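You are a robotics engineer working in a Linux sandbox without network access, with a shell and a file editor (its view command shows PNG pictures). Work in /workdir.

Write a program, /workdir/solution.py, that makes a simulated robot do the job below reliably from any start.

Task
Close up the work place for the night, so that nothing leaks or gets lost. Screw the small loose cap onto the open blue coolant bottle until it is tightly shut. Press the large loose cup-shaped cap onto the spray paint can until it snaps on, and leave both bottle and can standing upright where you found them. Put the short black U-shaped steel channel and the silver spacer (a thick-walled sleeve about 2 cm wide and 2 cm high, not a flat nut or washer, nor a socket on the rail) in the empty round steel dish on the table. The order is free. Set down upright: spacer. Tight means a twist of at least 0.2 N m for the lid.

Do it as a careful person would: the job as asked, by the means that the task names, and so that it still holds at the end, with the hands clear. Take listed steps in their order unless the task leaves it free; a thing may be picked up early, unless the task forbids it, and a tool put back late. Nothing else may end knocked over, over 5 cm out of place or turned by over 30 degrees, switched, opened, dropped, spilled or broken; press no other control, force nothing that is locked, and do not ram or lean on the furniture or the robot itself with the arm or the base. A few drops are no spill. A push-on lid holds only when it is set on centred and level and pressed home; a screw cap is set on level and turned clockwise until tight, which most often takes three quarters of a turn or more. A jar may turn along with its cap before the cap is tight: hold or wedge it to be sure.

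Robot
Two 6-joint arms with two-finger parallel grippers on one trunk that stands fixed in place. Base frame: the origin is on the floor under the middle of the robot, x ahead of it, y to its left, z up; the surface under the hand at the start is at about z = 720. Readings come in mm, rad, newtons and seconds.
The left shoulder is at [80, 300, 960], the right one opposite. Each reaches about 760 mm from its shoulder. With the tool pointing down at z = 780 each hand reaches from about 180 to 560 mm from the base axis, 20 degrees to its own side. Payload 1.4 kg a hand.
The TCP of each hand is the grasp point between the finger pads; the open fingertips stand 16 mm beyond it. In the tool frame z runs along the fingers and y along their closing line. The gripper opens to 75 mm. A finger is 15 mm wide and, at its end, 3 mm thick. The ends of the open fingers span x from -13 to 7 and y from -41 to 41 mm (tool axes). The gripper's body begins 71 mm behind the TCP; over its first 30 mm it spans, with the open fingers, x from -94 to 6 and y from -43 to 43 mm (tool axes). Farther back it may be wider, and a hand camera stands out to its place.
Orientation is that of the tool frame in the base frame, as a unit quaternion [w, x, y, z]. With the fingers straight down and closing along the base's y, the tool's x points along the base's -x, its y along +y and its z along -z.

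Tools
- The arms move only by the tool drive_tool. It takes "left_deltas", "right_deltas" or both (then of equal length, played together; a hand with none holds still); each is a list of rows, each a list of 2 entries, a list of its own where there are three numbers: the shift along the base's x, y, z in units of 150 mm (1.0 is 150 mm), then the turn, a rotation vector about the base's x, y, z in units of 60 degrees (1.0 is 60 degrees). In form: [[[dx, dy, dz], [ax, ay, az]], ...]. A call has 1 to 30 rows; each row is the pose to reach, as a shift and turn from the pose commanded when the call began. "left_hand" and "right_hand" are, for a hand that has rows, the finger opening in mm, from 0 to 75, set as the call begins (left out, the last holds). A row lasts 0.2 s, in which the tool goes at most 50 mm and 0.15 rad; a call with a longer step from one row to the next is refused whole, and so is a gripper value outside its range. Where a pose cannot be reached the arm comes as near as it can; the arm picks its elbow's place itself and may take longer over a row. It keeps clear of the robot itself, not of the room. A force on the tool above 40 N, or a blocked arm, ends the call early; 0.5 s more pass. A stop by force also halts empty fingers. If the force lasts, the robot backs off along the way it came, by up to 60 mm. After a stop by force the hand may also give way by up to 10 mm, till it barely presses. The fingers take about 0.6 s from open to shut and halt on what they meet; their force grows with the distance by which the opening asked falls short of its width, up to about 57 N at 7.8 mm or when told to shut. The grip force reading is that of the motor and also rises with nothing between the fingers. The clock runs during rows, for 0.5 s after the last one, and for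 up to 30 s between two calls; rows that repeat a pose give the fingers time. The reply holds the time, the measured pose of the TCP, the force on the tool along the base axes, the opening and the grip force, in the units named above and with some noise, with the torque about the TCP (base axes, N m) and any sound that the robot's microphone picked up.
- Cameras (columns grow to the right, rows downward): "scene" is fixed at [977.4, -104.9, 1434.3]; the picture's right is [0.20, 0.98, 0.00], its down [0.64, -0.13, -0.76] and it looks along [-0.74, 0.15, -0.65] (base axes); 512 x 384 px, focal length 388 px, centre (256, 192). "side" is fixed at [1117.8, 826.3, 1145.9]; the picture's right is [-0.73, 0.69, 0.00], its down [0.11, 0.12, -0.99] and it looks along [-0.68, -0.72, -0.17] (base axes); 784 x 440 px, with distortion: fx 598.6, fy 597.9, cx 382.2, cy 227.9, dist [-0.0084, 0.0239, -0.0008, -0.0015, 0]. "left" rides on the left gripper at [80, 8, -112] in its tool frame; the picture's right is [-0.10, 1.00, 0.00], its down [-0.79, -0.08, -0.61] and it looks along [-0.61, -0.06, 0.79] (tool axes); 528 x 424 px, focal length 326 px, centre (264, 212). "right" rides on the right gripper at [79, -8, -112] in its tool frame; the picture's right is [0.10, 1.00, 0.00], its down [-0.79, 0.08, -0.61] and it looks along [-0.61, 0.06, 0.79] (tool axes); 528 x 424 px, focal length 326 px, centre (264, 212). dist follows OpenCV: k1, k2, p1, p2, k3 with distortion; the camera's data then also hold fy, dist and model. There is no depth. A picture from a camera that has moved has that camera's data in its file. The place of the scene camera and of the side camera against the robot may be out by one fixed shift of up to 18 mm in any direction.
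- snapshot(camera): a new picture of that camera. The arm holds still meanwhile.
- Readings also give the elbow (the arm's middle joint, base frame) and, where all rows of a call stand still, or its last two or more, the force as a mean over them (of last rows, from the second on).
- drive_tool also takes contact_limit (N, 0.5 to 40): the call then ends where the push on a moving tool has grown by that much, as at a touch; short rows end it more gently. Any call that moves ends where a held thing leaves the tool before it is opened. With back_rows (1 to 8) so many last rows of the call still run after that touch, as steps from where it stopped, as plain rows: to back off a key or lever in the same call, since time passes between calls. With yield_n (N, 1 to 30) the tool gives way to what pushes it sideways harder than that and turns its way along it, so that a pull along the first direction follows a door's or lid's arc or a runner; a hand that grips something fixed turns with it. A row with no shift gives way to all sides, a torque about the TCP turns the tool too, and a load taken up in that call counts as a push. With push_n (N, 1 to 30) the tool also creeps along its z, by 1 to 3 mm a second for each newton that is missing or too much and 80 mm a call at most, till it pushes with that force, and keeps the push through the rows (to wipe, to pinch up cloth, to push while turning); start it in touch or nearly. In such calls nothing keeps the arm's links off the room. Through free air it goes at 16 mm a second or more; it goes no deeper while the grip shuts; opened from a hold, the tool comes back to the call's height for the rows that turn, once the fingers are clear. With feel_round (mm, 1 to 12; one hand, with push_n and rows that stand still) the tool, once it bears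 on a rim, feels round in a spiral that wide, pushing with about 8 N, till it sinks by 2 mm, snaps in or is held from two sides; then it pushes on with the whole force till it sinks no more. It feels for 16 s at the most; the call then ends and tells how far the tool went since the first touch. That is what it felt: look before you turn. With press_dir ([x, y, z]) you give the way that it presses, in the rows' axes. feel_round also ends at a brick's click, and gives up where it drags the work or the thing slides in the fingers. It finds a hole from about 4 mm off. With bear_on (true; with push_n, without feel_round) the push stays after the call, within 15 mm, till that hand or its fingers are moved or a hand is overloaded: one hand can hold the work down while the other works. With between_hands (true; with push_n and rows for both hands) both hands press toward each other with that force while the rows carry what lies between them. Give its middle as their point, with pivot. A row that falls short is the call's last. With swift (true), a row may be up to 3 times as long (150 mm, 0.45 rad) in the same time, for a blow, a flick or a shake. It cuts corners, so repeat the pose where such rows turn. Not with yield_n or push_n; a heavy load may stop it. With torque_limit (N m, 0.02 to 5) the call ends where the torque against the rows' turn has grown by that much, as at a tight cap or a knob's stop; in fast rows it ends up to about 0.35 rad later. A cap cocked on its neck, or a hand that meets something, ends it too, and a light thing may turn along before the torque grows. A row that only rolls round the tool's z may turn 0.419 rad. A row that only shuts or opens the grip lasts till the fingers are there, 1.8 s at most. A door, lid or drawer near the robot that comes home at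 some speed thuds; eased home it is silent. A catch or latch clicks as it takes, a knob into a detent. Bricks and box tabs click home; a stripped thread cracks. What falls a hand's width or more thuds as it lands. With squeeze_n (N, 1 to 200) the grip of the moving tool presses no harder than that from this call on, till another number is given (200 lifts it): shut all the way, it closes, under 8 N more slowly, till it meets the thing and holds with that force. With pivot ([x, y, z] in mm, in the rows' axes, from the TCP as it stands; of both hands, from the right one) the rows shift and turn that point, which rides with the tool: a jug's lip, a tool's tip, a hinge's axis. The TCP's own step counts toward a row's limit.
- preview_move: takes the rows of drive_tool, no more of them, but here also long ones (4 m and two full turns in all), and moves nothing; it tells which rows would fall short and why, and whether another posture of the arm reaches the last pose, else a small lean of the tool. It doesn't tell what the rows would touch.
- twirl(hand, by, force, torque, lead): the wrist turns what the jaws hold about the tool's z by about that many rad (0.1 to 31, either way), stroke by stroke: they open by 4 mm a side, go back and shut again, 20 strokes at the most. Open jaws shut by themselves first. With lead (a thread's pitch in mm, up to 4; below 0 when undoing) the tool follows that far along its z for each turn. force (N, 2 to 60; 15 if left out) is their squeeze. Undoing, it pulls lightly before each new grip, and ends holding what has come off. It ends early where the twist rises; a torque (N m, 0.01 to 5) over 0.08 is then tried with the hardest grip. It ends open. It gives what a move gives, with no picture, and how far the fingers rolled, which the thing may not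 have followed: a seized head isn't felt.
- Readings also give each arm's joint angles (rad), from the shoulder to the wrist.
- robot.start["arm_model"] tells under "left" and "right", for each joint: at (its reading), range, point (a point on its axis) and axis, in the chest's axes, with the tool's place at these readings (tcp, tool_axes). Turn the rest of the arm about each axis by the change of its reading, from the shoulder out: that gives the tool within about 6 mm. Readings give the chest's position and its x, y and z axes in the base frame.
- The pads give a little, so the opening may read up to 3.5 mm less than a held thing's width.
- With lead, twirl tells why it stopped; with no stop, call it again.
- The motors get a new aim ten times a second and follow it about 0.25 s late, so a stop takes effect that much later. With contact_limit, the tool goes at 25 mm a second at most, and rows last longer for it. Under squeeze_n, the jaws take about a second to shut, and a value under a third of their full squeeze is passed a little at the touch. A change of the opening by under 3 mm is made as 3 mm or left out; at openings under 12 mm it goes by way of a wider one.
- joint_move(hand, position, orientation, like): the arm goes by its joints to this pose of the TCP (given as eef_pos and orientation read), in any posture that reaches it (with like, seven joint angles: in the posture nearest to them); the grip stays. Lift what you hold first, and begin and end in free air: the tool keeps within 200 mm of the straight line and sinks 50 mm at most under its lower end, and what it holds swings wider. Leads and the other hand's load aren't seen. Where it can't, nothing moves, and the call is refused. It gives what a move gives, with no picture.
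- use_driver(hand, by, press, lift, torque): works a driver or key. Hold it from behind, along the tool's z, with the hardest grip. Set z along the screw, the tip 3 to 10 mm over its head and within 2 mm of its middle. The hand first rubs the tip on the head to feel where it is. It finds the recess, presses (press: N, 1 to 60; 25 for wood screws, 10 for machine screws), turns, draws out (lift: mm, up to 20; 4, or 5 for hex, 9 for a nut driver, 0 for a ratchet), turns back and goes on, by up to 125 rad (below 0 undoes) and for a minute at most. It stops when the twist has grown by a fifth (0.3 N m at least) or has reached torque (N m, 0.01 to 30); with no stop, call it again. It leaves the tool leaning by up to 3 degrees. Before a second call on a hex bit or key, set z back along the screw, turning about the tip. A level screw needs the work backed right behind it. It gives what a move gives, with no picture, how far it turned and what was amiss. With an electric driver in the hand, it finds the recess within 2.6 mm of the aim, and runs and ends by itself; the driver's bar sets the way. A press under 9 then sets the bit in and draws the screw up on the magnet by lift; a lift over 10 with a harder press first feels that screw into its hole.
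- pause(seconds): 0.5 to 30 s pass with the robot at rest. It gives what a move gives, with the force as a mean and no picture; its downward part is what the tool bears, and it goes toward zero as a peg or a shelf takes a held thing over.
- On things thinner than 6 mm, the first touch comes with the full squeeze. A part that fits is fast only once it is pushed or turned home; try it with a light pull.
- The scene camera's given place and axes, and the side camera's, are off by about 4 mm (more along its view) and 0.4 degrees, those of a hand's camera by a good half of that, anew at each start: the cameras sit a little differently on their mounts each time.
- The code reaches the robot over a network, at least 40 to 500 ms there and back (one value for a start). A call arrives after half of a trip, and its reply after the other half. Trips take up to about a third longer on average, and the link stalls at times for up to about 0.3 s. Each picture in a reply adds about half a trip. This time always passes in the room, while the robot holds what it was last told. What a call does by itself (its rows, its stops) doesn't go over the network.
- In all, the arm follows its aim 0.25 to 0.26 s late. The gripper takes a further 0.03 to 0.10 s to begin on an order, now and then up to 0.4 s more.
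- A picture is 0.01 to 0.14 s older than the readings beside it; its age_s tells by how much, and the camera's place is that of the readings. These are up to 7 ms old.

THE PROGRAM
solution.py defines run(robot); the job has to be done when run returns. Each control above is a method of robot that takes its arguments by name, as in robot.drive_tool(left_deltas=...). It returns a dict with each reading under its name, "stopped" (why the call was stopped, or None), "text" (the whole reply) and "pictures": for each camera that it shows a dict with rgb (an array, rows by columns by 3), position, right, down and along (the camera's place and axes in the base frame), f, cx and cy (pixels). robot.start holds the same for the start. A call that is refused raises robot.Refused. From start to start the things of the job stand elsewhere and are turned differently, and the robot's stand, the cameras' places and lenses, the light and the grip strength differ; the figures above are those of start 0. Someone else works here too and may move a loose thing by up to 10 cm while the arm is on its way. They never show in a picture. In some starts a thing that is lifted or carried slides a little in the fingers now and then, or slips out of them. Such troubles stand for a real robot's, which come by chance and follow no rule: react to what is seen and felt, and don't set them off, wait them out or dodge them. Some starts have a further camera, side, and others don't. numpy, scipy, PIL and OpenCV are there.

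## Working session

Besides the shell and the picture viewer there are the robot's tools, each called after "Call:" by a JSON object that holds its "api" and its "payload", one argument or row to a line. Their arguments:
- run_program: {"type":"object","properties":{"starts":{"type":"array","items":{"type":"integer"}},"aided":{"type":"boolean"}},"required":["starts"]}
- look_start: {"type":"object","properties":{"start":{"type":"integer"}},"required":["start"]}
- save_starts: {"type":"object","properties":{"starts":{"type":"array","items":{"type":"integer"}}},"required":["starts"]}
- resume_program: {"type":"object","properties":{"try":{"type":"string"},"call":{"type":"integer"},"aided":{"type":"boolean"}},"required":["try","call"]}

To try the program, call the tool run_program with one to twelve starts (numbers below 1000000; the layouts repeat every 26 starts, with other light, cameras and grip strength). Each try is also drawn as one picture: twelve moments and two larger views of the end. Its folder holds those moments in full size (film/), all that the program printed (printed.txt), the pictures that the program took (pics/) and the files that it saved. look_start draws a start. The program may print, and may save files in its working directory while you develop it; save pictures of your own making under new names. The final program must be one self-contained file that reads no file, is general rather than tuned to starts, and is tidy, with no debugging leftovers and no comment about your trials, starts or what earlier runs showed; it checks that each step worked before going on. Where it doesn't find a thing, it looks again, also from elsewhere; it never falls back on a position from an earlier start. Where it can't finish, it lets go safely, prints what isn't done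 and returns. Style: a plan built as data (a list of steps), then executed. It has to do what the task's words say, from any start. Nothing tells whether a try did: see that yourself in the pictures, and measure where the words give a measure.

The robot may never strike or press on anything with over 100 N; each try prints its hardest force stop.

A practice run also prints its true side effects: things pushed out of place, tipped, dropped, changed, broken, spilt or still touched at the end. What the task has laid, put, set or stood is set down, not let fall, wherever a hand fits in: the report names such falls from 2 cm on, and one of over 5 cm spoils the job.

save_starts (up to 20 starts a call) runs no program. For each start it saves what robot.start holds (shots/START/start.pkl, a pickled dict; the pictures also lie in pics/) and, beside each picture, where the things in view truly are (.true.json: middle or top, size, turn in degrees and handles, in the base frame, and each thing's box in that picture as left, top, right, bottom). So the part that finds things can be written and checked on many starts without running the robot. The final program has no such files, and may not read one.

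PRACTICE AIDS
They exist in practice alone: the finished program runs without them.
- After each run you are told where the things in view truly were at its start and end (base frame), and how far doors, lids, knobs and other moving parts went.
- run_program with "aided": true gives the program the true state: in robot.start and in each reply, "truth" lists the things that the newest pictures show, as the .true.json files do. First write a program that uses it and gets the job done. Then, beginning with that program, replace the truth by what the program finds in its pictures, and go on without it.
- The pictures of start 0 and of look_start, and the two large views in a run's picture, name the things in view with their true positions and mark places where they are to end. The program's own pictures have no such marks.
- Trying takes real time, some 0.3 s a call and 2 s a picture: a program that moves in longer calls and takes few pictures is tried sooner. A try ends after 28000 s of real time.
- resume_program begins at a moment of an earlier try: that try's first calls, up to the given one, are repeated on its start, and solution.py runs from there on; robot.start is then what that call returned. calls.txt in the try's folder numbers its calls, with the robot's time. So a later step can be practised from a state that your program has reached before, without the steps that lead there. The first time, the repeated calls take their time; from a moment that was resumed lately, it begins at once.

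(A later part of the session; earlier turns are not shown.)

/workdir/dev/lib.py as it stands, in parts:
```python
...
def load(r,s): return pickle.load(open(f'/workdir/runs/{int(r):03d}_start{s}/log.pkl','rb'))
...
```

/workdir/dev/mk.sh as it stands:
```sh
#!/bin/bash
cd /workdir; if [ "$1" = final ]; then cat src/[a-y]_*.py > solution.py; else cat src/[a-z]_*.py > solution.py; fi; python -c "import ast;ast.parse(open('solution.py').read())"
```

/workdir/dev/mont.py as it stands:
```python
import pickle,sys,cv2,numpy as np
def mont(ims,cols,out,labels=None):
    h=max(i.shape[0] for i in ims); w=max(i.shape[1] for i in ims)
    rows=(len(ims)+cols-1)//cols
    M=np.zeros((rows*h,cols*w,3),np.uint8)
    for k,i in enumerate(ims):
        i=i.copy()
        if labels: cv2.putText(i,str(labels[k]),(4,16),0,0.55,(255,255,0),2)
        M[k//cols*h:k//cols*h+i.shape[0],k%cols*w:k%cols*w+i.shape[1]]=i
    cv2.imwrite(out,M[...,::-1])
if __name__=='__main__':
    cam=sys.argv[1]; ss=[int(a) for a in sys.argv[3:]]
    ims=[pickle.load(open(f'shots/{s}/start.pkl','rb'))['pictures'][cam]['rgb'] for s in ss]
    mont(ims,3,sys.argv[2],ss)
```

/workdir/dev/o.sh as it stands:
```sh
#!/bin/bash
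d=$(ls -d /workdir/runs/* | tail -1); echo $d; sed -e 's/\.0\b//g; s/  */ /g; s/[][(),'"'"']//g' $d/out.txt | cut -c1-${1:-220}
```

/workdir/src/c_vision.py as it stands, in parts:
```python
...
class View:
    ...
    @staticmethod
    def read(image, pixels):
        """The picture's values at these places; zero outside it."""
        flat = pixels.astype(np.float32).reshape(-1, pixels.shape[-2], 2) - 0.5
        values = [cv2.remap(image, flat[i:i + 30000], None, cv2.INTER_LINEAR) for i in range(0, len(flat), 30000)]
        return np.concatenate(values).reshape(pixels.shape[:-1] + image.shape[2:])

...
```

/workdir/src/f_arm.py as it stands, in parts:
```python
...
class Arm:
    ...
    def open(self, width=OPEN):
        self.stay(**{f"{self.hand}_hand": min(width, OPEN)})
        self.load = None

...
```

```bash
cd /workdir; cat src/i_job.py src/z_debug.py
```

```text
# ---------------------------------------------------------------- the job

TIGHT = 0.5             # N m as read, of which up to 0.2 may be the wrist's friction


class Job:
    def __init__(self, robot):
        self.room = Room(robot)
        self.plan = Planner(self.room)
        self.left, self.right = self.room.arms["left"], self.room.arms["right"]
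        self.bottle_home = None

    # ---- taking and setting down

    def approach(self, name, choose):
        """Bring the open fingers round a thing, looking on the way; choose plans the grasp."""
        room, grip = self.room, GRIPS[name]
        for _ in range(6):
            planned = room.where(name)
            grasp = needed(choose(), f"take the {name} and go on with it")
            arm = grasp.arm
            room.park(room.other(arm))
            arm.open(grasp.opening)
            above = max(SHAPES[name].height - grip.height, 7) + 20
            room.travel(arm, grasp_pose(name, planned, grasp).shifted((above + 28) * UP))
            for rise in (above, 0):
                if not room.look(arm, name, shown=0.2 if name == "bottle" else 0.45):
                    room.refind(name)
                    break
                place = room.places[name]
                if norm((place.p - planned.p)[:2]) > 22 or name == "channel" and abs(wrap(place.yaw - planned.yaw, 180)) > 12:
                    break
                if rise:
                    arm.place_exactly(grasp_pose(name, place, grasp).shifted(rise * UP))
                else:
                    arm.settle(grasp_pose(name, place, grasp), shake=0.7)
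                    return grasp
        raise Trouble(f"the {name} could not be approached")

    def take(self, name, choose):
        room, grip = self.room, GRIPS[name]
        grasp = self.approach(name, choose)
        arm, place = grasp.arm, room.places[name]
        arm.shut(grip.squeeze)
        if abs(arm.width + 1.5 - grip.width) > (7 if name == "bottle" else 4):
            raise Trouble(f"the grip on the {name} is {arm.width:.0f} mm wide")
        tool = arm.pose.turned(rot(rot_z(grasp.heading) @ [-grasp.lean, 0, 0]), arm.pose.out(PINCH))
        seat = tool.inverse() @ place
        if name == "channel":
            seat.R = (tool.inverse() @ Pose(place.p, rot_z(bearing(tool.R[:, 1])))).R
        seat.p[1] -= seat.out(UP * grip.height)[1]
        arm.load = Load(name, seat)
        return arm

    def lift(self, arm, height):
        arm.line(arm.goal.shifted(UP * height), step=12)
        self.check_load(arm)

    def check_load(self, arm):
        if abs(arm.width + 1.5 - GRIPS[arm.load.name].width) > 7:
            raise Trouble(f"the {arm.load.name} slipped out of the fingers")
        if arm.load.name != "bottle":
            self.room.look_at_load(arm)

    def let_go(self, arm, room=14, rise=55):
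        arm.open(arm.width + room)
        arm.stay()
        arm.line(arm.goal.shifted(UP * rise), step=12)

    # ---- the steps

    def start(self):
        for arm in self.room.arms.values():
            pose, heading = arm.goal, arm.heading_to(arm.goal.p)
            arm.line(pose.shifted(60 * UP))
            arm.line(Pose(np.r_[pose.p[:2], 1020], rot(rot_z(heading) @ [0, -14, 0]) @ pose.R))
        self.room.survey()

    def put_in_dish(self, name):
        room = self.room
        arm = self.take(name, lambda: self.plan.grasp(
            name, room.arms.values(), lambda arm, tilt: self.plan.dish_spot(arm, load_for(name, tilt))[0]))
        self.lift(arm, 40)
        for _ in range(4):
            planned = room.where("dish")
            offset, heading = needed(self.plan.dish_spot(arm, arm.load), "reach into the dish")
            room.travel(arm, holding(arm.load, planned.p + offset + 80 * UP, heading))
            self.check_load(arm)
            if not room.look(arm, "dish", shown=0.35):
                room.refind("dish")
            elif norm((room.places["dish"].p - planned.p)[:2]) < 20:
                break
        else:
            raise Trouble("the dish could not be approached")
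        foot = room.places["dish"].p + offset
        arm.settle(holding(arm.load, foot + 20 * UP, heading))
        self.check_load(arm)
        arm.settle(holding(arm.load, foot, heading), shake=0.5, free=False)
        room.places[name] = standing(arm.pose @ arm.load.pose, foot[2])
        self.let_go(arm, rise=65)
        if not room.look(arm, name) or norm((room.places[name].p - room.places["dish"].p)[:2]) > 45:
            raise Trouble(f"the {name} does not stand in the dish")
        room.park(arm)

    def cap_can(self):
        room = self.room
        arm = self.take("cup", lambda: self.plan.grasp(
            "cup", room.arms.values(), lambda arm, tilt: self.plan.over_can(arm, load_for("cup", tilt))[0]))
        self.lift(arm, 40)
        for _ in range(4):
            planned = room.where("can")
            heading = needed(self.plan.over_can(arm, arm.load), "reach the can")
            room.travel(arm, holding(arm.load, planned.out(UP * 225), heading))
            self.check_load(arm)
            if not room.look(arm, "can", shown=0.2):
                room.refind("can")
            elif norm((room.places["can"].p - planned.p)[:2]) < 20:
                break
        else:
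            raise Trouble("the can could not be approached")
        seat = holding(arm.load, room.places["can"].out(UP * CAN_SEAT), heading)
        arm.place_exactly(seat.shifted(38 * UP))
        arm.heard = ""
        arm.settle(seat.shifted(-4 * UP), shake=0.5, free=False)
        for force in range(6, 46, 5):
            snapped = "snap" in arm.heard
            arm.press(Pose(np.r_[seat.p[:2], arm.pose.p[2]], seat.R), force)
            if snapped or arm.value("wrist_force")[2] > 30:
                break
        rest = Pose(np.r_[seat.p[:2], arm.pose.p[2]], seat.R)
        arm.press(rest, 0)
        room.places["cup"] = standing(room.places["can"], room.places["can"].p[2] + CAN_SEAT)
        self.let_go(arm)
        if "snap" not in arm.heard:
            raise Trouble("the cup did not snap on")
        room.park(arm)

    def carry_bottle(self, end):
        room = self.room
        arm = self.take("bottle", lambda: self.plan.carry(room.where("bottle"), end))
        start = room.places["bottle"]
        end = standing(end, start.p[2])
        self.lift(arm, 22)
        arm.line((end @ arm.load.pose.inverse()).shifted(22 * UP), step=8)
        self.check_load(arm)
        arm.settle((end @ arm.load.pose.inverse()).shifted(-2 * UP), shake=0.5, free=False)
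        room.places["bottle"] = end
        if norm((room.places["cap"].p - start.p)[:2]) < 30:
            room.places["cap"] = standing(end, room.places["cap"].p[2])
        self.let_go(arm, room=24)

    def ready_bottle(self):
        spot = needed(self.plan.working_spot(), "hold the bottle and turn its cap")
        if spot is not self.room.places["bottle"]:
            self.bottle_home = self.bottle_home or self.room.places["bottle"]
            self.carry_bottle(spot)

    def hold_bottle(self):
        room, arm = self.room, self.right
        arm.open()
        for _ in range(4):
            planned = room.where("bottle")
            pose, inward = needed(self.plan.hold(planned, self.left.load), "hold the bottle")
            room.travel(arm, pose.shifted(-75 * inward))
            if not room.look(arm, "bottle", shown=0.3):
                room.refind("bottle")
            elif norm((room.places["bottle"].p - planned.p)[:2]) < 20:
                break
        else:
            raise Trouble("the bottle could not be approached")
        bottle = room.places["bottle"]
        turn = rot_z(wrap(bottle.yaw - planned.yaw, 180))
        pose, inward = pose.turned(turn, planned.p).shifted(bottle.p - planned.p), turn @ inward
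        arm.place_exactly(pose.shifted(-55 * inward))
        arm.settle(pose, shake=0.7)
        arm.shut(22)
        if not 50 < arm.width < 61:
            raise Trouble(f"the grip on the bottle is {arm.width:.0f} mm wide")
        return pose, inward

    def seat_cap(self, heading):
        room, arm = self.room, self.left
        for _ in range(4):
            room.travel(arm, holding(arm.load, room.places["bottle"].out(UP * (NECK_TOP + 45)), heading))
            for rise in (32, 6):
                self.check_load(arm)
                if not room.look(arm, "bottle", shown=0.2):
                    raise Trouble("the bottle's neck is not to be seen")
                top = holding(arm.load, room.places["bottle"].out(UP * NECK_TOP), heading)
                arm.place_exactly(top.shifted(rise * UP))
            arm.send([inverse("left", arm.command)] * 10, may_stop=True, push_n=8, feel_round=6, press_dir=[0, 0, -1])
            if top.p[2] - arm.pose.p[2] > 9:
                seat = Pose(np.r_[top.p[:2], arm.pose.p[2]], top.R)
                arm.settle(seat, shake=0.5, free=False)
                return seat
            arm.line(top.shifted(25 * UP))
            arm.settle(top.shifted(45 * UP))
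        raise Trouble("the cap does not sink onto the neck")

    def tighten(self, seat):
        arm = self.left
        load, axis, turned = arm.load, seat.out(arm.load.pose.p), 0
        for _ in range(8):
            angle = 0
            while angle < STROKE:
                step = min(5 if arm.value("torque")[2] > 0.25 else 10, STROKE - angle)
                angle, turned = angle + step, turned + step
                arm.line(seat.turned(rot_z(-angle), axis).shifted(-UP * turned / 90))
                if arm.value("torque")[2] > TIGHT:
                    arm.line(seat.turned(rot_z(6 - angle), axis).shifted(-UP * turned / 90))
                    return
            arm.open(56)
            arm.line(seat.shifted(-UP * turned / 90))
            arm.settle(seat.shifted(-UP * turned / 90), shake=0.7, free=False)
            arm.shut(GRIPS["cap"].squeeze)
            arm.load = load
        raise Trouble("the cap turns without getting tight")

    def shut_bottle(self):
        room = self.room
        self.ready_bottle()
        arm = self.take("cap", lambda: self.plan.cap_grasp(room.where("bottle")))
        self.lift(arm, 40)
        bottle = room.places["bottle"]
        room.travel(arm, holding(arm.load, bottle.out(UP * (NECK_TOP + 70)), arm.heading_to(bottle.p)))
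        hold, inward = self.hold_bottle()
        heading = needed(self.plan.stroke(room.places["bottle"], arm.load, hold), "turn the cap")
        self.tighten(self.seat_cap(heading))
        room.places["cap"] = standing(room.places["bottle"], TABLE + NECK_SEAT - 3)
        self.let_go(arm, room=24, rise=65)
        self.right.open()
        self.right.line(hold.shifted(-75 * inward), step=12)
        room.park(self.right)

    def return_bottle(self):
        if self.bottle_home:
            self.carry_bottle(self.bottle_home)

    def finish(self):
        for arm in self.room.arms.values():
            self.room.park(arm)

    def recover(self):
        for arm in self.room.arms.values():
            arm.open()
            arm.line(arm.pose.shifted(50 * UP))


PLAN = [
    ("look round", Job.start, ()),
    ("put the channel in the dish", Job.put_in_dish, ("channel",)),
    ("stand the spacer in the dish", Job.put_in_dish, ("spacer",)),
    ("press the cup onto the can", Job.cap_can, ()),
    ("screw the cap onto the bottle", Job.shut_bottle, ()),
    ("put the bottle back", Job.return_bottle, ()),
    ("take the hands clear", Job.finish, ()),
]


def run(robot):
    job = Job(robot)
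    for title, step, arguments in PLAN:
        try:
            step(job, *arguments)
        except Trouble as trouble:
            print(f"Not done: {title} ({trouble}).")
            job.recover()


# ================================================================ development logging
import pickle, sys, time, traceback
sys.path.insert(0,'/workdir/dev')
from base import things
np.set_printoptions(precision=1,suppress=True,linewidth=200)
DBG=dict(log=[],truth={},t=0,n=0)
class Spy:
    def __init__(s,robot): s.robot=robot; s.start=robot.start; s.Refused=robot.Refused
    def __getattr__(s,name):
        def call(**kw):
            r=getattr(s.robot,name)(**kw); DBG['n']+=1
            if r.get('truth'): DBG['truth'].update(things(r['truth']))
            if 'time' in r: DBG['t']=r['time']
            if name=='snapshot': DBG['pic']=r['pictures'][kw['camera']]
            else:
                ex=[l for l in r['text'].split('\n') if not l.startswith(('left_','right_','chest','time','left joints','right joints'))]
                if ex: say('  |',' | '.join(ex)[:260])
            return r
        return call
def say(*a): print(f"{DBG['t']:.0f}s#{DBG['n']}",*a)
def tr(n):
    t=DBG['truth'].get(n)
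    return f"T{np.array(t['centre'][:2]+[t['foot_top_z'][0]]).astype(int)} y{t['yaw']:.0f} t{t['tilt']}" if t else ''
def hook(cls,name,after=None,before=None):
    f=getattr(cls,name)
    def g(s,*a,**k):
        if before: before(s,*a,**k)
        r=f(s,*a,**k)
        if after: after(r,s,*a,**k)
        return r
    setattr(cls,name,g); return g
def pk(p): return None if p is None else (p.p.copy(),p.R.copy())
def _take(v,room,cam):
    e=dict(cam=cam,pic=DBG['pic'],pose=pk(v.pose),tool=pk(getattr(v,'tool',None)),read=pk(v.read),width=getattr(v,'width',0),truth=dict(DBG['truth']),n=DBG['n'],
           places={n:pk(p) for n,p in room.places.items()},loads={h:(a.load.name,pk(a.load.pose)) for h,a in room.arms.items() if a.load},tag='',fits=[])
    v.entry=e; DBG['log'].append(e)
hook(Room,'take',_take)
def _sight(r,room,v,name,guess,reach,*a,**k):
    if r: DBG['last']=r[0]
    else: DBG['last']=None
hook(Room,'sight',_sight)
hook(View,'fit',lambda r,v,*a,**k: DBG.__setitem__('fit',r))
def _look(r,room,arm,name,*a,**k):
    e=DBG['log'][-1]; s=DBG['last']; e['tag']='look '+name
    if s: e['fits'].append((name,pk(s.pose),s.quality))
    say(f"  [{len(DBG['log'])-1}] look",arm.hand[0],name,'' if r else 'FAILED',*((s.pose.p,f'y{s.pose.yaw:.0f} q{s.quality:.2f} s{s.shown:.2f}') if s else ()),tr(name))
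hook(Room,'look',_look)
def _load(v,room,arm):
    s=DBG['fit']; l=arm.load; v.entry['tag']='load '+l.name; v.entry['fits'].append((l.name,pk(s.pose),s.quality))
    say(f"  [{len(DBG['log'])-1}] load",l.name,'pinch',l.pose.into(PINCH),f'tilt{tilt_for(l):.1f} q{s.quality:.2f} w{arm.width}',s.pose.p,tr(l.name))
hook(Room,'look_at_load',_load)
hook(Room,'survey',lambda r,room: say('survey',*[a.error for a in room.arms.values()],*[f"{n}{p.p[:2].round().astype(int)}" for n,p in room.places.items()]))
hook(Room,'refind',lambda r,room,n: say('refound',n,room.places[n].p,tr(n)))
hook(Job,'approach',lambda g,job,n,c: say('at',n,g.arm.hand,f'h{g.heading:.0f} t{g.tilt} l{g.lean} o{g.opening}',g.arm.pose.p-grasp_pose(n,job.room.places[n],g).p,tr(n)))
hook(Job,'let_go',lambda r,job,arm,**k: say('let go',*[n+tr(n) for n in DBG['was']]),lambda job,arm,**k: (DBG.__setitem__('was',[arm.load.name] if arm.load else []),say('release',*[tr(n) for n in DBG['was']])))
hook(Arm,'press',lambda r,arm,pose,f: say('  press',f,arm.pose.p-pose.p,arm.value('wrist_force'),tr('cup')) if 'snap' in arm.heard or f>30 else 0)
hook(Planner,'working_spot',lambda r,job: r[1] and say('spot',r[1].p,round(r[1].yaw),'stay' if r[1] is job.room.places['bottle'] else 'MOVE'))
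hook(Job,'hold_bottle',lambda r,job: say('hold',r[0].p,'w',job.right.width,tr('bottle')))
hook(Job,'seat_cap',lambda r,job,h: say('seated',round(h),tr('cap'),tr('bottle')))
def _line(r,arm,*a,**k):
    if 'tq' in DBG: DBG['tq'].append(int(100*arm.value('torque')[2]))
hook(Arm,'line',_line)
hook(Job,'tighten',lambda r,job,s: say('tight',*DBG.pop('tq'),tr('cap'),tr('bottle')),lambda job,s: DBG.__setitem__('tq',[]))
def _send(arm,angles,may_stop=False,**k):
    if 'feel_round' in k: say('  feel from',tr('cap'),tr('bottle'))
hook(Arm,'send',None,_send)
_run=run
def run(robot):
    sys.stdout=open('out.txt','w',buffering=1)
    try: _run(Spy(robot))
    except Exception: print(traceback.format_exc()[-900:])
    finally: say('end; cpu',round(time.process_time())); pickle.dump(DBG['log'],open('log.pkl','wb'))
```

```bash
cd /workdir; cat dev/plantest.py dev/lib.py dev/vm.py dev/base.py; ls runs | tail -20; du -sh runs; df -h /workdir | tail -1
```

```text
import sys; sys.path.insert(0,'/workdir/dev')
from lib import *; import json,types
def layout(s):
    th={}
    for f in glob.glob(f'/workdir/shots/{s}/pics/*.true.json'): th.update(things(json.load(open(f))['things']))
    pl={n:tpose(th[n]) for n in SHAPES if n in th}
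    if 'cap' not in pl: pl['cap']=pl['cup'].shifted([20,420,0])
    if 'dish' not in pl: pl['dish']=Pose({12:[529,36,720]}.get(s,[pl['cup'].p[0]+30,-30,720]))
    return pl
def mkjob(s):
    st=pickle.load(open(f'/workdir/shots/{s}/start.pkl','rb'))
    for h in SIDE:
        P=lookout(h,*LOOKOUTS[0]); st[h+'_eef_pos']=P.p; st[h+'_orientation']=np.roll(Rotation.from_matrix(P.R).as_quat(),1)
    job=Job(types.SimpleNamespace(start=st)); job.room.places=layout(s); return job
def G(o): g=o[1]; return f'{g.arm.hand[0]} h{g.heading:.0f} t{g.tilt} l{g.lean} o{g.opening} c{o[0]:.0f}|' if g else 'NONE|'
def plan(job):
    room=job.room; P=job.plan; out=[]
    for n in ('channel','spacer'):
        o=P.grasp(n,room.arms.values(),lambda a,t:P.dish_spot(a,load_for(n,t))[0]); out+=[n[:2],G(o)]
        if o[1]: l=load_for(n,o[1].tilt); d=P.dish_spot(o[1].arm,l)[1]; room.places[n]=holding(l,room.places['dish'].p+d[0],d[1])@l.pose
    out+=['cup',G(P.grasp('cup',room.arms.values(),lambda a,t:P.over_can(a,load_for('cup',t))[0]))]
    room.places['cup']=room.places['can'].shifted(UP*148)
    c,sp=P.working_spot(); B=room.places['bottle']
    if sp: out+=['bot',(sp.p-B.p)[:2].astype(int),round(wrap(sp.yaw-B.yaw)),'cap',G(P.cap_grasp(sp))]
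    else: out+=['bot NONE']
    return out
if __name__=='__main__':
  for s in range(26):
    t0=time.time(); print(s,*plan(mkjob(s)),f't{time.time()-t0:.0f}')
import glob,pickle,sys,time
import numpy as np
for _f in sorted(glob.glob('/workdir/src/[a-y]_*.py')): exec(compile(open(_f).read(),_f,'exec'))
sys.path.insert(0,'/workdir/dev')
from mont import mont
from base import things
np.set_printoptions(precision=1,suppress=True,linewidth=200)
def load(r,s): return pickle.load(open(f'/workdir/runs/{int(r):03d}_start{s}/log.pkl','rb'))
def rpose(h,r):
    w,x,y,z=r[h+'_orientation']; return Pose(r[h+'_eef_pos'],Rotation.from_quat([x,y,z,w]).as_matrix())
def tpose(t): return Pose(t['centre'][:2]+[t['foot_top_z'][0]],rot_z(t['yaw']))
def drawfit(v,rgb,items,k=2):
    im=cv2.resize((255*(rgb/255)**.7).astype('u1'),None,fx=k,fy=k,interpolation=cv2.INTER_CUBIC)
    for sh,pose,col in items:
        for u in v.trace(sh,pose,70)[1]: cv2.circle(im,tuple(np.round((u*k-.5)*16).clip(-1e6,1e6).astype(int).tolist()),12,col,-1,cv2.LINE_AA,4)
    return im
def crop(v,rgb,sh,pose,n=250,pad=1.5,dots=True):
    u=v.project(pose.out(sh.points)); c=(u.max(0)+u.min(0))/2; half=max(np.ptp(u,axis=0).max()/2*pad,12); k=n/(2*half)
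    M=np.array([[k,0,-k*(c[0]-half-.5)-.5],[0,k,-k*(c[1]-half-.5)-.5]])
    im=cv2.warpAffine((255*(rgb/255)**.7).astype('u1'),M,(n,n),flags=cv2.INTER_CUBIC)
    if dots:
        for u in v.trace(sh,pose,70)[1]: cv2.circle(im,tuple(np.round(((u-c+half)*k-.5)*16).clip(-1e6,1e6).astype(int).tolist()),14,(0,255,0),-1,cv2.LINE_AA,4)
    return im
def alltruth(L):
    th={}
    for e in L: th.update(things(e['truth'] or []))
    return th
S16=(0,1,2,3,4,5,6,7,8,9,11,12)
import sys; sys.path.insert(0,'/workdir/dev')
from mont import *
# usage: vm.py cols scale run:start:id ...
c=int(sys.argv[1]); k=float(sys.argv[2]); ims=[]
for a in sys.argv[3:]:
    r,s,i=a.split(':'); L=pickle.load(open(f'/workdir/runs/{int(r):03d}_start{s}/log.pkl','rb'))
    ims.append(cv2.resize(L[int(i)]['pic']['rgb'],None,fx=k,fy=k,interpolation=cv2.INTER_AREA if k<1 else cv2.INTER_CUBIC))
mont(ims,c,'/workdir/v/a.png',sys.argv[3:])
import numpy as np, pickle, time
from scipy.spatial.transform import Rotation as Ro
np.set_printoptions(precision=2,suppress=True,linewidth=200)
R0=np.diag([-1.,1,-1]); SIDE={'left':1,'right':-1}
def rx(a): c,s=np.cos(a),np.sin(a); return np.array([[1,0,0],[0,c,-s],[0,s,c]])
def ry(a): c,s=np.cos(a),np.sin(a); return np.array([[c,0,s],[0,1,0],[-s,0,c]])
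def rz(a): c,s=np.cos(a),np.sin(a); return np.array([[c,-s,0],[s,c,0],[0,0,1]])
D=np.pi/180
LO=np.array([-2.58,-1.535,0.035,-1.535,-1.535,-2.059]); HI=np.array([2.58,2.059,3.054,1.535,1.535,2.059])
FA=np.arctan2(60,245); L1=264; L2=np.hypot(60,245)
def fk(h,q):
    th,a,b,c,ps,ro=q
    Rz=rz(th); al=FA-(a+b-np.pi/2); ph=a+b+c-np.pi
    j5=np.array([20+L1*np.sin(a)+L2*np.cos(al),0,L1*np.cos(a)+L2*np.sin(al)])
    W=Rz@(j5+ry(ph)@[0,0,-74])+[60,300*SIDE[h],960]
    R=Rz@ry(ph)@rx(ps)@rz(ro)@R0
    return W+R@[44,0,166.3],R
def ik(h,p,R):
    W=np.asarray(p,float)-R@[44,0,166.3]-[60,300*SIDE[h],960]
    th=np.arctan2(W[1],W[0]); M=rz(-th)@R@R0
    ps=-np.arcsin(np.clip(M[1,2],-1,1)); ph=np.arctan2(M[0,2],M[2,2]); ro=np.arctan2(M[1,0],M[1,1])
    x=np.hypot(W[0],W[1])-20+74*np.sin(ph); z=W[2]+74*np.cos(ph)
    d=np.hypot(x,z)
    if d>L1+L2-0.5 or d<60: return None
    a=np.arctan2(x,z)-np.arccos((L1**2+d*d-L2**2)/(2*L1*d))
    al=np.arctan2(z-L1*np.cos(a),x-L1*np.sin(a)); b=FA-al+np.pi/2-a
    return np.array([th,a,b,ph+np.pi-a-b,ps,ro])
def ok(q,m=0.04): return q is not None and (q>LO+m).all() and (q<HI-m).all()
def joints(h,r):
    q=r[h+'_joint angles']; s=SIDE[h]
    return np.array([-s*q[0],q[1],q[3],q[4],s*(q[5]-np.pi/2),s*q[6]])
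def pose(h,r):
    w,x,y,z=r[h+'_orientation']
    return np.array(r[h+'_eef_pos']),Ro.from_quat([x,y,z,w]).as_matrix()
def ori(az,tilt,roll=0): return rz(az*D)@ry(-tilt*D)@rz(roll*D)@R0
def rv(R): return Ro.from_matrix(R).as_rotvec()
def rm(v): return Ro.from_rotvec(v).as_matrix()
class Bot:
    def __init__(s,robot):
        s.robot=robot; s.r=robot.start; s.log=[]; s.trace=[]
        s.cmd={h:pose(h,s.r) for h in SIDE}
    def pose(s,h): return pose(h,s.r)
    def rows(s,h,poses,**kw):
        for i in range(0,len(poses),30):
            p0,R0_=s.cmd[h]; part=poses[i:i+30]
            rows=[[((p-p0)/150).tolist(),(rv(R@R0_.T)/(60*D)).tolist()] for p,R in part]
            s.r=s.robot.drive_tool(**{h+'_deltas':rows},**kw); s.cmd[h]=part[-1]
            if s.r['stopped']: print('STOP',s.r['stopped']); s.cmd[h]=s.pose(h); break
        s.trace.append((h,ik(h,*s.cmd[h]),joints(h,s.r),s.r[h+'_wrist_force'],s.r[h+'_torque'],s.r['stopped']))
        if 'heard' in s.r['text']: print([l for l in s.r['text'].split('\n') if 'heard' in l])
        return s.r
    def line(s,h,p,R=None,step=35,**kw):
        p0,Ra=s.cmd[h]; R=Ra if R is None else R; p=np.array(p,float); w=rv(R@Ra.T)
        n=int(max(np.linalg.norm(p-p0)/step,np.linalg.norm(w)/0.12))+1
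        return s.rows(h,[(p0+(p-p0)*k/n,rm(w*k/n)@Ra) for k in range(1,n+1)],**kw)
    def jmove(s,h,p,R,**kw):
        qa=ik(h,*s.cmd[h]); qb=ik(h,p,R)
        if not ok(qb,0.0): print('unreachable',h,p,qb); return None
        n=int(np.abs(qb-qa).max()/0.05)+1
        return s.rows(h,[fk(h,qa+(qb-qa)*k/n) for k in range(1,n+1)],**kw)
    def hand(s,h,w,n=2,**kw): return s.rows(h,[s.cmd[h]]*n,**{h+'_hand':w},**kw)
    def snap(s,c,tag=''):
        r=s.robot.snapshot(camera=c)
        s.log.append(dict(tag=tag,cam=c,pic=r['pictures'][c],truth=r.get('truth'),r={k:v for k,v in s.r.items() if k not in('pictures','truth')}))
        return r
    def save(s): pickle.dump(s.log,open('log.pkl','wb')); pickle.dump(s.trace,open('trace.pkl','wb'))
    def show(s,h,tag=''):
        p,R=s.pose(h); r=s.r
        print(tag,'t',r['time'],'p',p,'dp',p-s.cmd[h][0],'dR',rv(R@s.cmd[h][1].T)/D,'F',r[h+'_wrist_force'],'T',r[h+'_torque'],'w',r[h+'_width'],r[h+'_grasp_force'])
    def extra(s):
        print('   |',[l for l in s.r['text'].split('\n') if not l.startswith(('left_','right_','chest','time','left joints','right joints'))])
def things(truth):
    th={}
    for t in truth:
        n=t['name']
        if n=='lid': n='cap' if min(t['size'][:2])<55 else 'cup'
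        n={'coolant bottle':'bottle','spray can':'can','steel channel':'channel','steel spacer':'spacer','steel parts dish':'dish','dish':'goal'}.get(n,n)
        th[n]=t
    return th
BAND=np.array([.4,1.1,-1.0,.7,.5,.45])*D
def settle(b,h,p=None,R=None,sync=True,amp=1.0,**kw):
    p=b.cmd[h][0] if p is None else np.array(p,float); R=b.cmd[h][1] if R is None else R
    if np.linalg.norm(p-b.cmd[h][0])>20 or np.linalg.norm(rv(R@b.cmd[h][1].T))>.08: b.line(h,p,R)
    q=ik(h,p,R)
    b.rows(h,[fk(h,q+a*amp*BAND) for a in (0,1.1,1.1,-1,-1,.8,.8,-.65,-.65,.5,.5,-.35,-.35,.2,0)],**kw)
    if sync: b.cmd[h]=b.pose(h)
def T(b,*ns):
    th=things(b.r['truth'])
    print('     ',*[(n,th[n]['centre'],'yaw',th[n]['yaw'],'tilt',th[n]['tilt']) for n in ns if n in th])
    return th
import sys
def quiet(): sys.stdout=open('out.txt','w',buffering=1)
def jac(h,q):
    p,R=fk(h,q); J=np.zeros((6,6))
    for j in range(6):
        d=np.zeros(6); d[j]=1e-5; p2,R2=fk(h,q+d); J[:,j]=np.r_[(p2-p)/1000,rv(R2@R.T)]/1e-5
    return J
008_start10
009_start10
010_start10
011_start10
012_start10
013_start10
014_start10
015_start10
016_start0
016_start1
016_start11
016_start12
016_start2
016_start3
016_start4
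016_start5
016_start6
016_start7
016_start8
016_start9
293M	runs
/dev/vda        252G  1.9G   80G   3% /
```

```bash
cd /workdir; dev/mk.sh; echo ok
```

```text
ok
```

Call:
{"api": "run_program", "payload": {
  "starts": [0],
  "aided": true
}}

```text
start 0: the program ran to its end; ended at 25 s after 17 calls; force stops 0; side effects: none; picture: runs/017_start0/film.png
truly, at the start (base frame, mm): coolant bottle middle [430.0, 225.0, 831.0], turned -151.0 degrees; spray can middle [346.0, -219.0, 809.0], turned -113.0 degrees; steel channel middle [333.0, -127.0, 733.0], turned 113.0 degrees; dish top [562.0, -40.0, 734.0], turned 83.0 degrees; steel spacer middle [349.0, -12.0, 730.0], turned -147.0 degrees; lid middle [520.0, -220.0, 746.0], turned -90.0 degrees; cross screwdriver middle [615.0, -400.0, 735.0], turned -86.0 degrees; lid middle [540.0, 200.0, 731.0], turned -90.0 degrees; flat screwdriver middle [665.0, -420.0, 735.0], turned -83.0 degrees; washer middle [600.0, 290.0, 721.0], turned -90.0 degrees; washer middle [600.0, 350.0, 721.0], turned -90.0 degrees; steel parts dish middle [562.0, -40.0, 741.0], turned 83.0 degrees; washer middle [608.0, 320.0, 721.0], turned -90.0 degrees; nut middle [607.0, 454.0, 724.0], turned -40.0 degrees; nut middle [601.0, 482.0, 724.0], turned -65.0 degrees; sponge middle [750.0, -330.0, 736.0]
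truly, at the end (base frame, mm): coolant bottle middle [430.0, 225.0, 831.0], turned -151.0 degrees; spray can middle [346.0, -219.0, 809.0], turned -113.0 degrees; steel channel middle [333.0, -127.0, 733.0], turned 113.0 degrees; dish top [562.0, -40.0, 734.0], turned 83.0 degrees; steel spacer middle [349.0, -12.0, 730.0], turned -147.0 degrees; lid middle [520.0, -220.0, 746.0], turned -90.0 degrees; lid middle [540.0, 200.0, 731.0], turned -90.0 degrees; washer middle [600.0, 290.0, 721.0], turned -90.0 degrees; washer middle [600.0, 350.0, 721.0], turned -90.0 degrees; washer middle [608.0, 320.0, 721.0], turned -90.0 degrees
```

```bash
cd /workdir; cat runs/017_start0/out.txt; cat runs/017_start0/printed.txt | tail -5
```

```text
ot))
         ~~~~^^^^^^^^^^^^
  File "solution.py", line 1373, in run
    step(job, *arguments)
    ~~~~^^^^^^^^^^^^^^^^^
  File "solution.py", line 1186, in start
    self.room.survey()
    ~~~~~~~~~~~~~~~~^^
  File "solution.py", line 1406, in g
    r=f(s,*a,**k)
  File "solution.py", line 784, in survey
    shifts = [fingertip_shift(view, view.tool, view.width) for view in views if view.camera == arm.hand]
              ~~~~~~~~~~~~~~~^^^^^^^^^^^^^^^^^^^^^^^^^^^^^
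  File "solution.py", line 466, in fingertip_shift
    start = tool.shifted(shifts[view.score(tips, tool, shifts, np.ones_like(mask), 1, 120)[0].argmax()])
                                ~~~~~~~~~~^^^^^^^^^^^^^^^^^^^^^^^^^^^^^^^^^^^^^^^^^^^^^^^^
  File "solution.py", line 294, in score
    shown = self.read(mask, pixels) * (weight / weight.sum())
            ~~~~~~~~~^^^^^^^^^^^^^^
TypeError: 'Pose' object is not callable

24s#17 end; cpu 1
```

```bash
cd /workdir; sed -i 's/def read(image/def sample(image/; s/self\.read(/self.sample(/g' src/c_vision.py; grep -n "\.read(" src/*.py dev/*.py | head; dev/mk.sh
```

```text
dev/cal.py:25:            X,u,nn,w=v.trace(sh,P,int(np.clip(3*v.size(sh,P),40,200))); o,c=v.offsets(u,nn,span); w=w*v.read(mask_for(v,n,places),u[None])[0]
dev/lib.py:3:for _f in sorted(glob.glob('/workdir/src/[a-y]_*.py')): exec(compile(open(_f).read(),_f,'exec'))
```

Call:
{"api": "run_program", "payload": {
  "starts": [0],
  "aided": true
}}

```text
start 0: the program ran to its end; ended at 356 s after 157 calls; force stops 0; side effects: spacer tipped; spacer on the floor; spacer was dropped, not set down; picture: runs/018_start0/film.png
truly, at the start (base frame, mm): coolant bottle middle [430.0, 225.0, 831.0], turned -151.0 degrees; spray can middle [346.0, -219.0, 809.0], turned -113.0 degrees; steel channel middle [333.0, -127.0, 733.0], turned 113.0 degrees; dish top [562.0, -40.0, 734.0], turned 83.0 degrees; steel spacer middle [349.0, -12.0, 730.0], turned -147.0 degrees; lid middle [520.0, -220.0, 746.0], turned -90.0 degrees; cross screwdriver middle [615.0, -400.0, 735.0], turned -86.0 degrees; lid middle [540.0, 200.0, 731.0], turned -90.0 degrees; flat screwdriver middle [665.0, -420.0, 735.0], turned -83.0 degrees; washer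 middle [600.0, 290.0, 721.0], turned -90.0 degrees; washer middle [600.0, 350.0, 721.0], turned -90.0 degrees; steel parts dish middle [562.0, -40.0, 741.0], turned 83.0 degrees; washer middle [608.0, 320.0, 721.0], turned -90.0 degrees; nut middle [607.0, 454.0, 724.0], turned -40.0 degrees; nut middle [601.0, 482.0, 724.0], turned -65.0 degrees; sponge middle [750.0, -330.0, 736.0]
truly, at the end (base frame, mm): coolant bottle middle [439.0, 216.0, 832.0], turned -158.0 degrees; spray can middle [346.0, -219.0, 809.0], turned -113.0 degrees; steel channel middle [556.0, -44.0, 747.0], turned 118.0 degrees; dish top [562.0, -40.0, 734.0], turned 83.0 degrees; steel spacer middle [411.0, -3.0, 10.0], turned 98.0 degrees; lid middle [346.0, -219.0, 893.0], turned -111.0 degrees; lid middle [439.0, 216.0, 937.0], turned -151.0 degrees; washer middle [600.0, 290.0, 721.0], turned -90.0 degrees; washer middle [600.0, 350.0, 721.0], turned -90.0 degrees; washer middle [608.0, 320.0, 721.0], turned -90.0 degrees; nut middle [607.0, 454.0, 724.0], turned -40.0 degrees; cross screwdriver middle [615.0, -400.0, 735.0], turned -86.0 degrees; nut middle [601.0, 482.0, 724.0], turned -65.0 degrees
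truly, parts that move: pliers handle turns from 0 (shut) to 28 (open) degrees: 0 at the start, 0 to 0 on the way, 0 at the end
```

```bash
cd /workdir; dev/o.sh
```

```text
/workdir/runs/018_start0
24s#17 survey -1.7 0.3 3.9 1. 0.3 3.2  2.9 -3.8 -2.3 -0.5 0.4 3.8 bottle430 227 can 346 -220 cap540 203 channel 333 -128 cup 522 -220 dish563 -41 spacer349 -12
54s#22 7 look r channel  338.9 -133.4 717.8 y113 q0.84 s1.00 T 333 -127 720 y113 t0
59s#24 8 look r channel  339. -133.9 718.1 y113 q0.81 s1.00 T 333 -127 720 y113 t0
64s#25 at channel right h23 t25 l-11 o62 -1.5 -0.6 0.  T 333 -127 720 y113 t0
68s#29 9 load channel pinch -0.1 4.3 21.1 tilt23.5 q0.53 w47.9  340.4 -138.7 755.1 T 331 -130 753 y113 t11
74s#31 10 load channel pinch  0.1 4.5 21.4 tilt23.3 q0.75 w47.9 547.7 -46.8 804.6 T541 -45 808 y118 t2
74s#32 11 look r dish 566. -41.7 718.9 y0 q0.74 s0.62 T562 -40 720 y83 t0
81s#34 12 load channel pinch -0.7 -2.5 15.9 tilt25.8 q0.61 w47.9 542.1 -53.3 740.5 T544 -50 738 y118 t3
85s#35 release T556 -44 734 y118 t2
90s#38 let go channelT556 -44 734 y118 t0
90s#39 13 look r channel 561.1 -45.4 730.7 y118 q0.80 s1.00 T556 -44 734 y118 t0
104s#45 14 look r spacer 354.4 -17.4 715.9 y-0 q0.83 s1.00 T349 -12 720 y-147 t0
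117s#49 15 look r spacer 355. -17.3 715.8 y0 q0.79 s1.00 T349 -12 720 y-147 t0
122s#50 at spacer right h45 t30 l0 o50  1.2 0.4 -0.1 T349 -12 720 y-147 t0
128s#54 16 load spacer pinch -0.5 -0.5 17.5 tilt30 q0.94 w19 351.2 -21.9 746.7 T344 -17 750 y-147 t2
Not done: stand the spacer in the dish there is no way to reach into the dish.
132s#57 | heard: thud
143s#64 17 look r cup  520.7 -222.1 721.  y-0 q0.60 s0.92 T 520 -220 720 y-90 t0
152s#67 18 look r cup  517.5 -225.2 723.2 y0 q0.63 s1.00 T 520 -220 720 y-90 t0
157s#68 at cup right h40 t20 l0 o75 1.5 0.8 3.2 T 520 -220 720 y-90 t0
161s#72 19 load cup pinch -0.7 -1.6 45.  tilt18.4 q0.69 w64.6  516.3 -224.4 747.  T 516 -222 746 y-90 t1
166s#75 20 load cup pinch -2. -1.2 44.7 tilt19.8 q0.81 w64.6  347.6 -221.5 944.6 T 349 -217 943 y-115 t1
166s#76 21 look r can  347.4 -222.8 717.4 y-0 q0.68 s0.53 T 346 -219 720 y-113 t0
185s#82 | heard: snap
185s#82 press 16 -2.7 0.4 -0.7 -1.4 -1.2 13.  T 347 -218 867 y-111 t1
187s#83 press 21 -3.2 0.3 -0.6 -2.6 -1.7 19.4 T 347 -218 867 y-111 t0
189s#84 press 0 -2.2 -0.2 1.1 -0.3 -1.1 0.4 T 347 -218 867 y-111 t0
189s#84 release T 347 -218 867 y-111 t0
192s#87 let go cupT 346 -219 867 y-111 t0
195s#88 spot 430.3 226.5 720.  26 stay
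208s#93 22 look l cap 543.9 198.4 723.1 y0 q0.87 s1.00 T540 200 720 y-90 t0
221s#97 23 look l cap 544. 199.5 724.1 y-0 q0.86 s1.00 T540 200 720 y-90 t0
226s#98 at cap left h-71 t10 l0 o68  0.1 -0.5 0.5 T540 200 720 y-90 t0
231s#102 24 load cap pinch -0.3 0. 17.4 tilt10.9 q0.96 w38.8 539.9 201.9 754.5 T536 202 749 y-90 t1
245s#106 | right hand out of reach approached as far as the arm can: row 27 row 27: the arm would meet the robots body; short by 6 mm and 0.017 rad
247s#108 25 look r bottle 452.9 226.8 717.1 y25 q0.71 s0.84 T430 225 720 y-151 t0
248s#110 26 look r bottle 451.7 227.4 717.8 y26 q0.75 s0.79 T430 225 720 y-151 t0
269s#116 hold 419.6 211.8 826.7 w 56.1 T432 222 720 y-151 t0
271s#118 27 load cap pinch  0. -1.1 15.8 tilt10.5 q0.87 w38.8 449.2 225.3 991.1 T451 223 986 y-15 t2
271s#119 28 look l bottle 431.3 224.2 718.6 y26 q0.77 s0.70 T432 222 720 y-151 t0
276s#121 29 load cap pinch -0. -1.1 16.2 tilt8.5 q0.82 w38.8 432.4 224.4 973.  T434 224 968 y-14 t1
276s#122 30 look l bottle 430.2 223. 719.2 y27 q0.67 s0.68 T432 222 720 y-151 t0
282s#123 feel from T432 223 942 y-17 t0 T432 222 720 y-151 t0
301s#124 | the left tool went since the first touch: 0.1 2.4 -0.6
302s#125 | left hand out of reach approached as far as the arm can: row 3 row 3: the arm would meet the other arm; short by 5 mm and 0.017 rad
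302s#125 seated 5 T432 225 928 y-19 t1 T431 224 720 y-153 t0
336s#148 tight 7 7 10 15 17 13 16 14 13 -21 28 39 32 24 15 6 46 59 -9 T442 209 926 y-153 t2 T442 212 719 y-159 t2
336s#148 release T442 209 926 y-153 t2
340s#151 let go capT440 213 926 y-152 t1
356s#157 end; cpu 32
```

View /workdir/runs/018_start0/film.png

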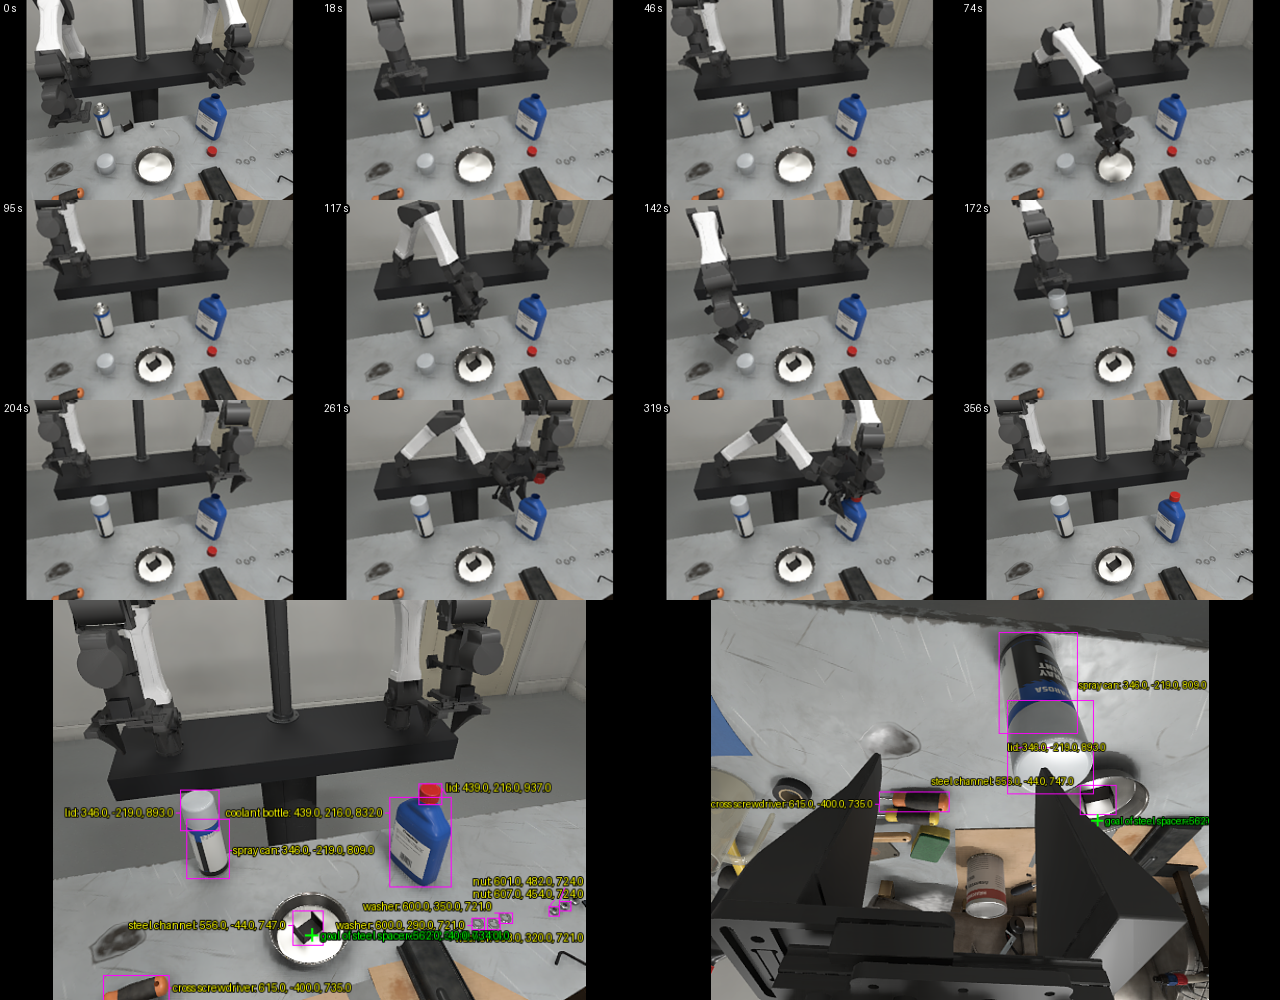

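```bash
cd /workdir; ls runs/018_start0 runs/018_start0/film; cat runs/018_start0/printed.txt | tail; python - <<'E'
import pickle
L=pickle.load(open('/workdir/runs/018_start0/log.pkl','rb'))
for k in ('goal','dish','channel','spacer','cap','cup','bottle','can'):
    print(k,L[-1]['truth'].get(k))
E
```

```text
runs/018_start0:
calls.txt
film
film.png
log.pkl
out.txt
pics
printed.txt
solution.py

runs/018_start0/film:
00_0s.png
01_18s.png
02_46s.png
03_74s.png
04_95s.png
05_117s.png
06_142s.png
07_172s.png
08_204s.png
09_261s.png
10_319s.png
11_356s.png
goal {'name': 'dish', 'top': [562.0, -40.0, 734.0], 'size': [94.0, 94.0], 'yaw': 83.0}
dish {'name': 'steel parts dish', 'centre': [562.0, -40.0, 741.0], 'size': [150.0, 146.0, 42.0], 'yaw': 83.0, 'tilt': 0, 'foot_top_z': [720.0, 762.0]}
channel {'name': 'steel channel', 'centre': [556.0, -44.0, 747.0], 'size': [48.0, 34.0, 26.0], 'yaw': 118.0, 'tilt': 0, 'foot_top_z': [734.0, 760.0]}
spacer {'name': 'steel spacer', 'centre': [411.0, -3.0, 10.0], 'size': [20.0, 19.0, 20.0], 'yaw': 98.0, 'tilt': 90, 'foot_top_z': [-4.0, 23.0]}
cap {'name': 'lid', 'centre': [434.0, 224.0, 979.0], 'size': [40.0, 40.0, 22.0], 'yaw': -14.0, 'tilt': 1, 'foot_top_z': [968.0, 991.0]}
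cup {'name': 'lid', 'centre': [346.0, -219.0, 893.0], 'size': [66.0, 66.0, 51.0], 'yaw': -111.0, 'tilt': 0, 'foot_top_z': [867.0, 919.0]}
bottle {'name': 'coolant bottle', 'centre': [432.0, 222.0, 832.0], 'size': [117.0, 58.0, 223.0], 'yaw': -151.0, 'tilt': 0, 'foot_top_z': [720.0, 943.0]}
can {'name': 'spray can', 'centre': [346.0, -219.0, 809.0], 'size': [66.0, 66.0, 179.0], 'yaw': -113.0, 'tilt': 0, 'foot_top_z': [720.0, 899.0]}
```

```bash
cd /workdir; sed -n '120,152p' runs/018_start0/calls.txt | cut -c1-150
```

```text
120 276.5 s drive_tool
121 276.7 s snapshot
122 277.2 s snapshot
123 281.9 s drive_tool
124 300.7 s drive_tool
125 302.2 s drive_tool
126 303.3 s drive_tool
127 304.5 s drive_tool
128 305.7 s drive_tool
129 306.9 s drive_tool
130 308.1 s drive_tool
131 309.3 s drive_tool
132 310.4 s drive_tool
133 311.6 s drive_tool
134 312.9 s drive_tool
135 314.7 s drive_tool
136 319.4 s drive_tool
137 323.2 s drive_tool
138 324.9 s drive_tool
139 325.9 s drive_tool
140 327.1 s drive_tool
141 328.1 s drive_tool
142 329.0 s drive_tool
143 330.0 s drive_tool
144 331.2 s drive_tool
145 332.4 s drive_tool
146 333.6 s drive_tool
147 334.6 s drive_tool
148 335.8 s drive_tool
149 337.0 s drive_tool
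150 338.0 s drive_tool
151 339.9 s drive_tool
152 341.1 s drive_tool
```

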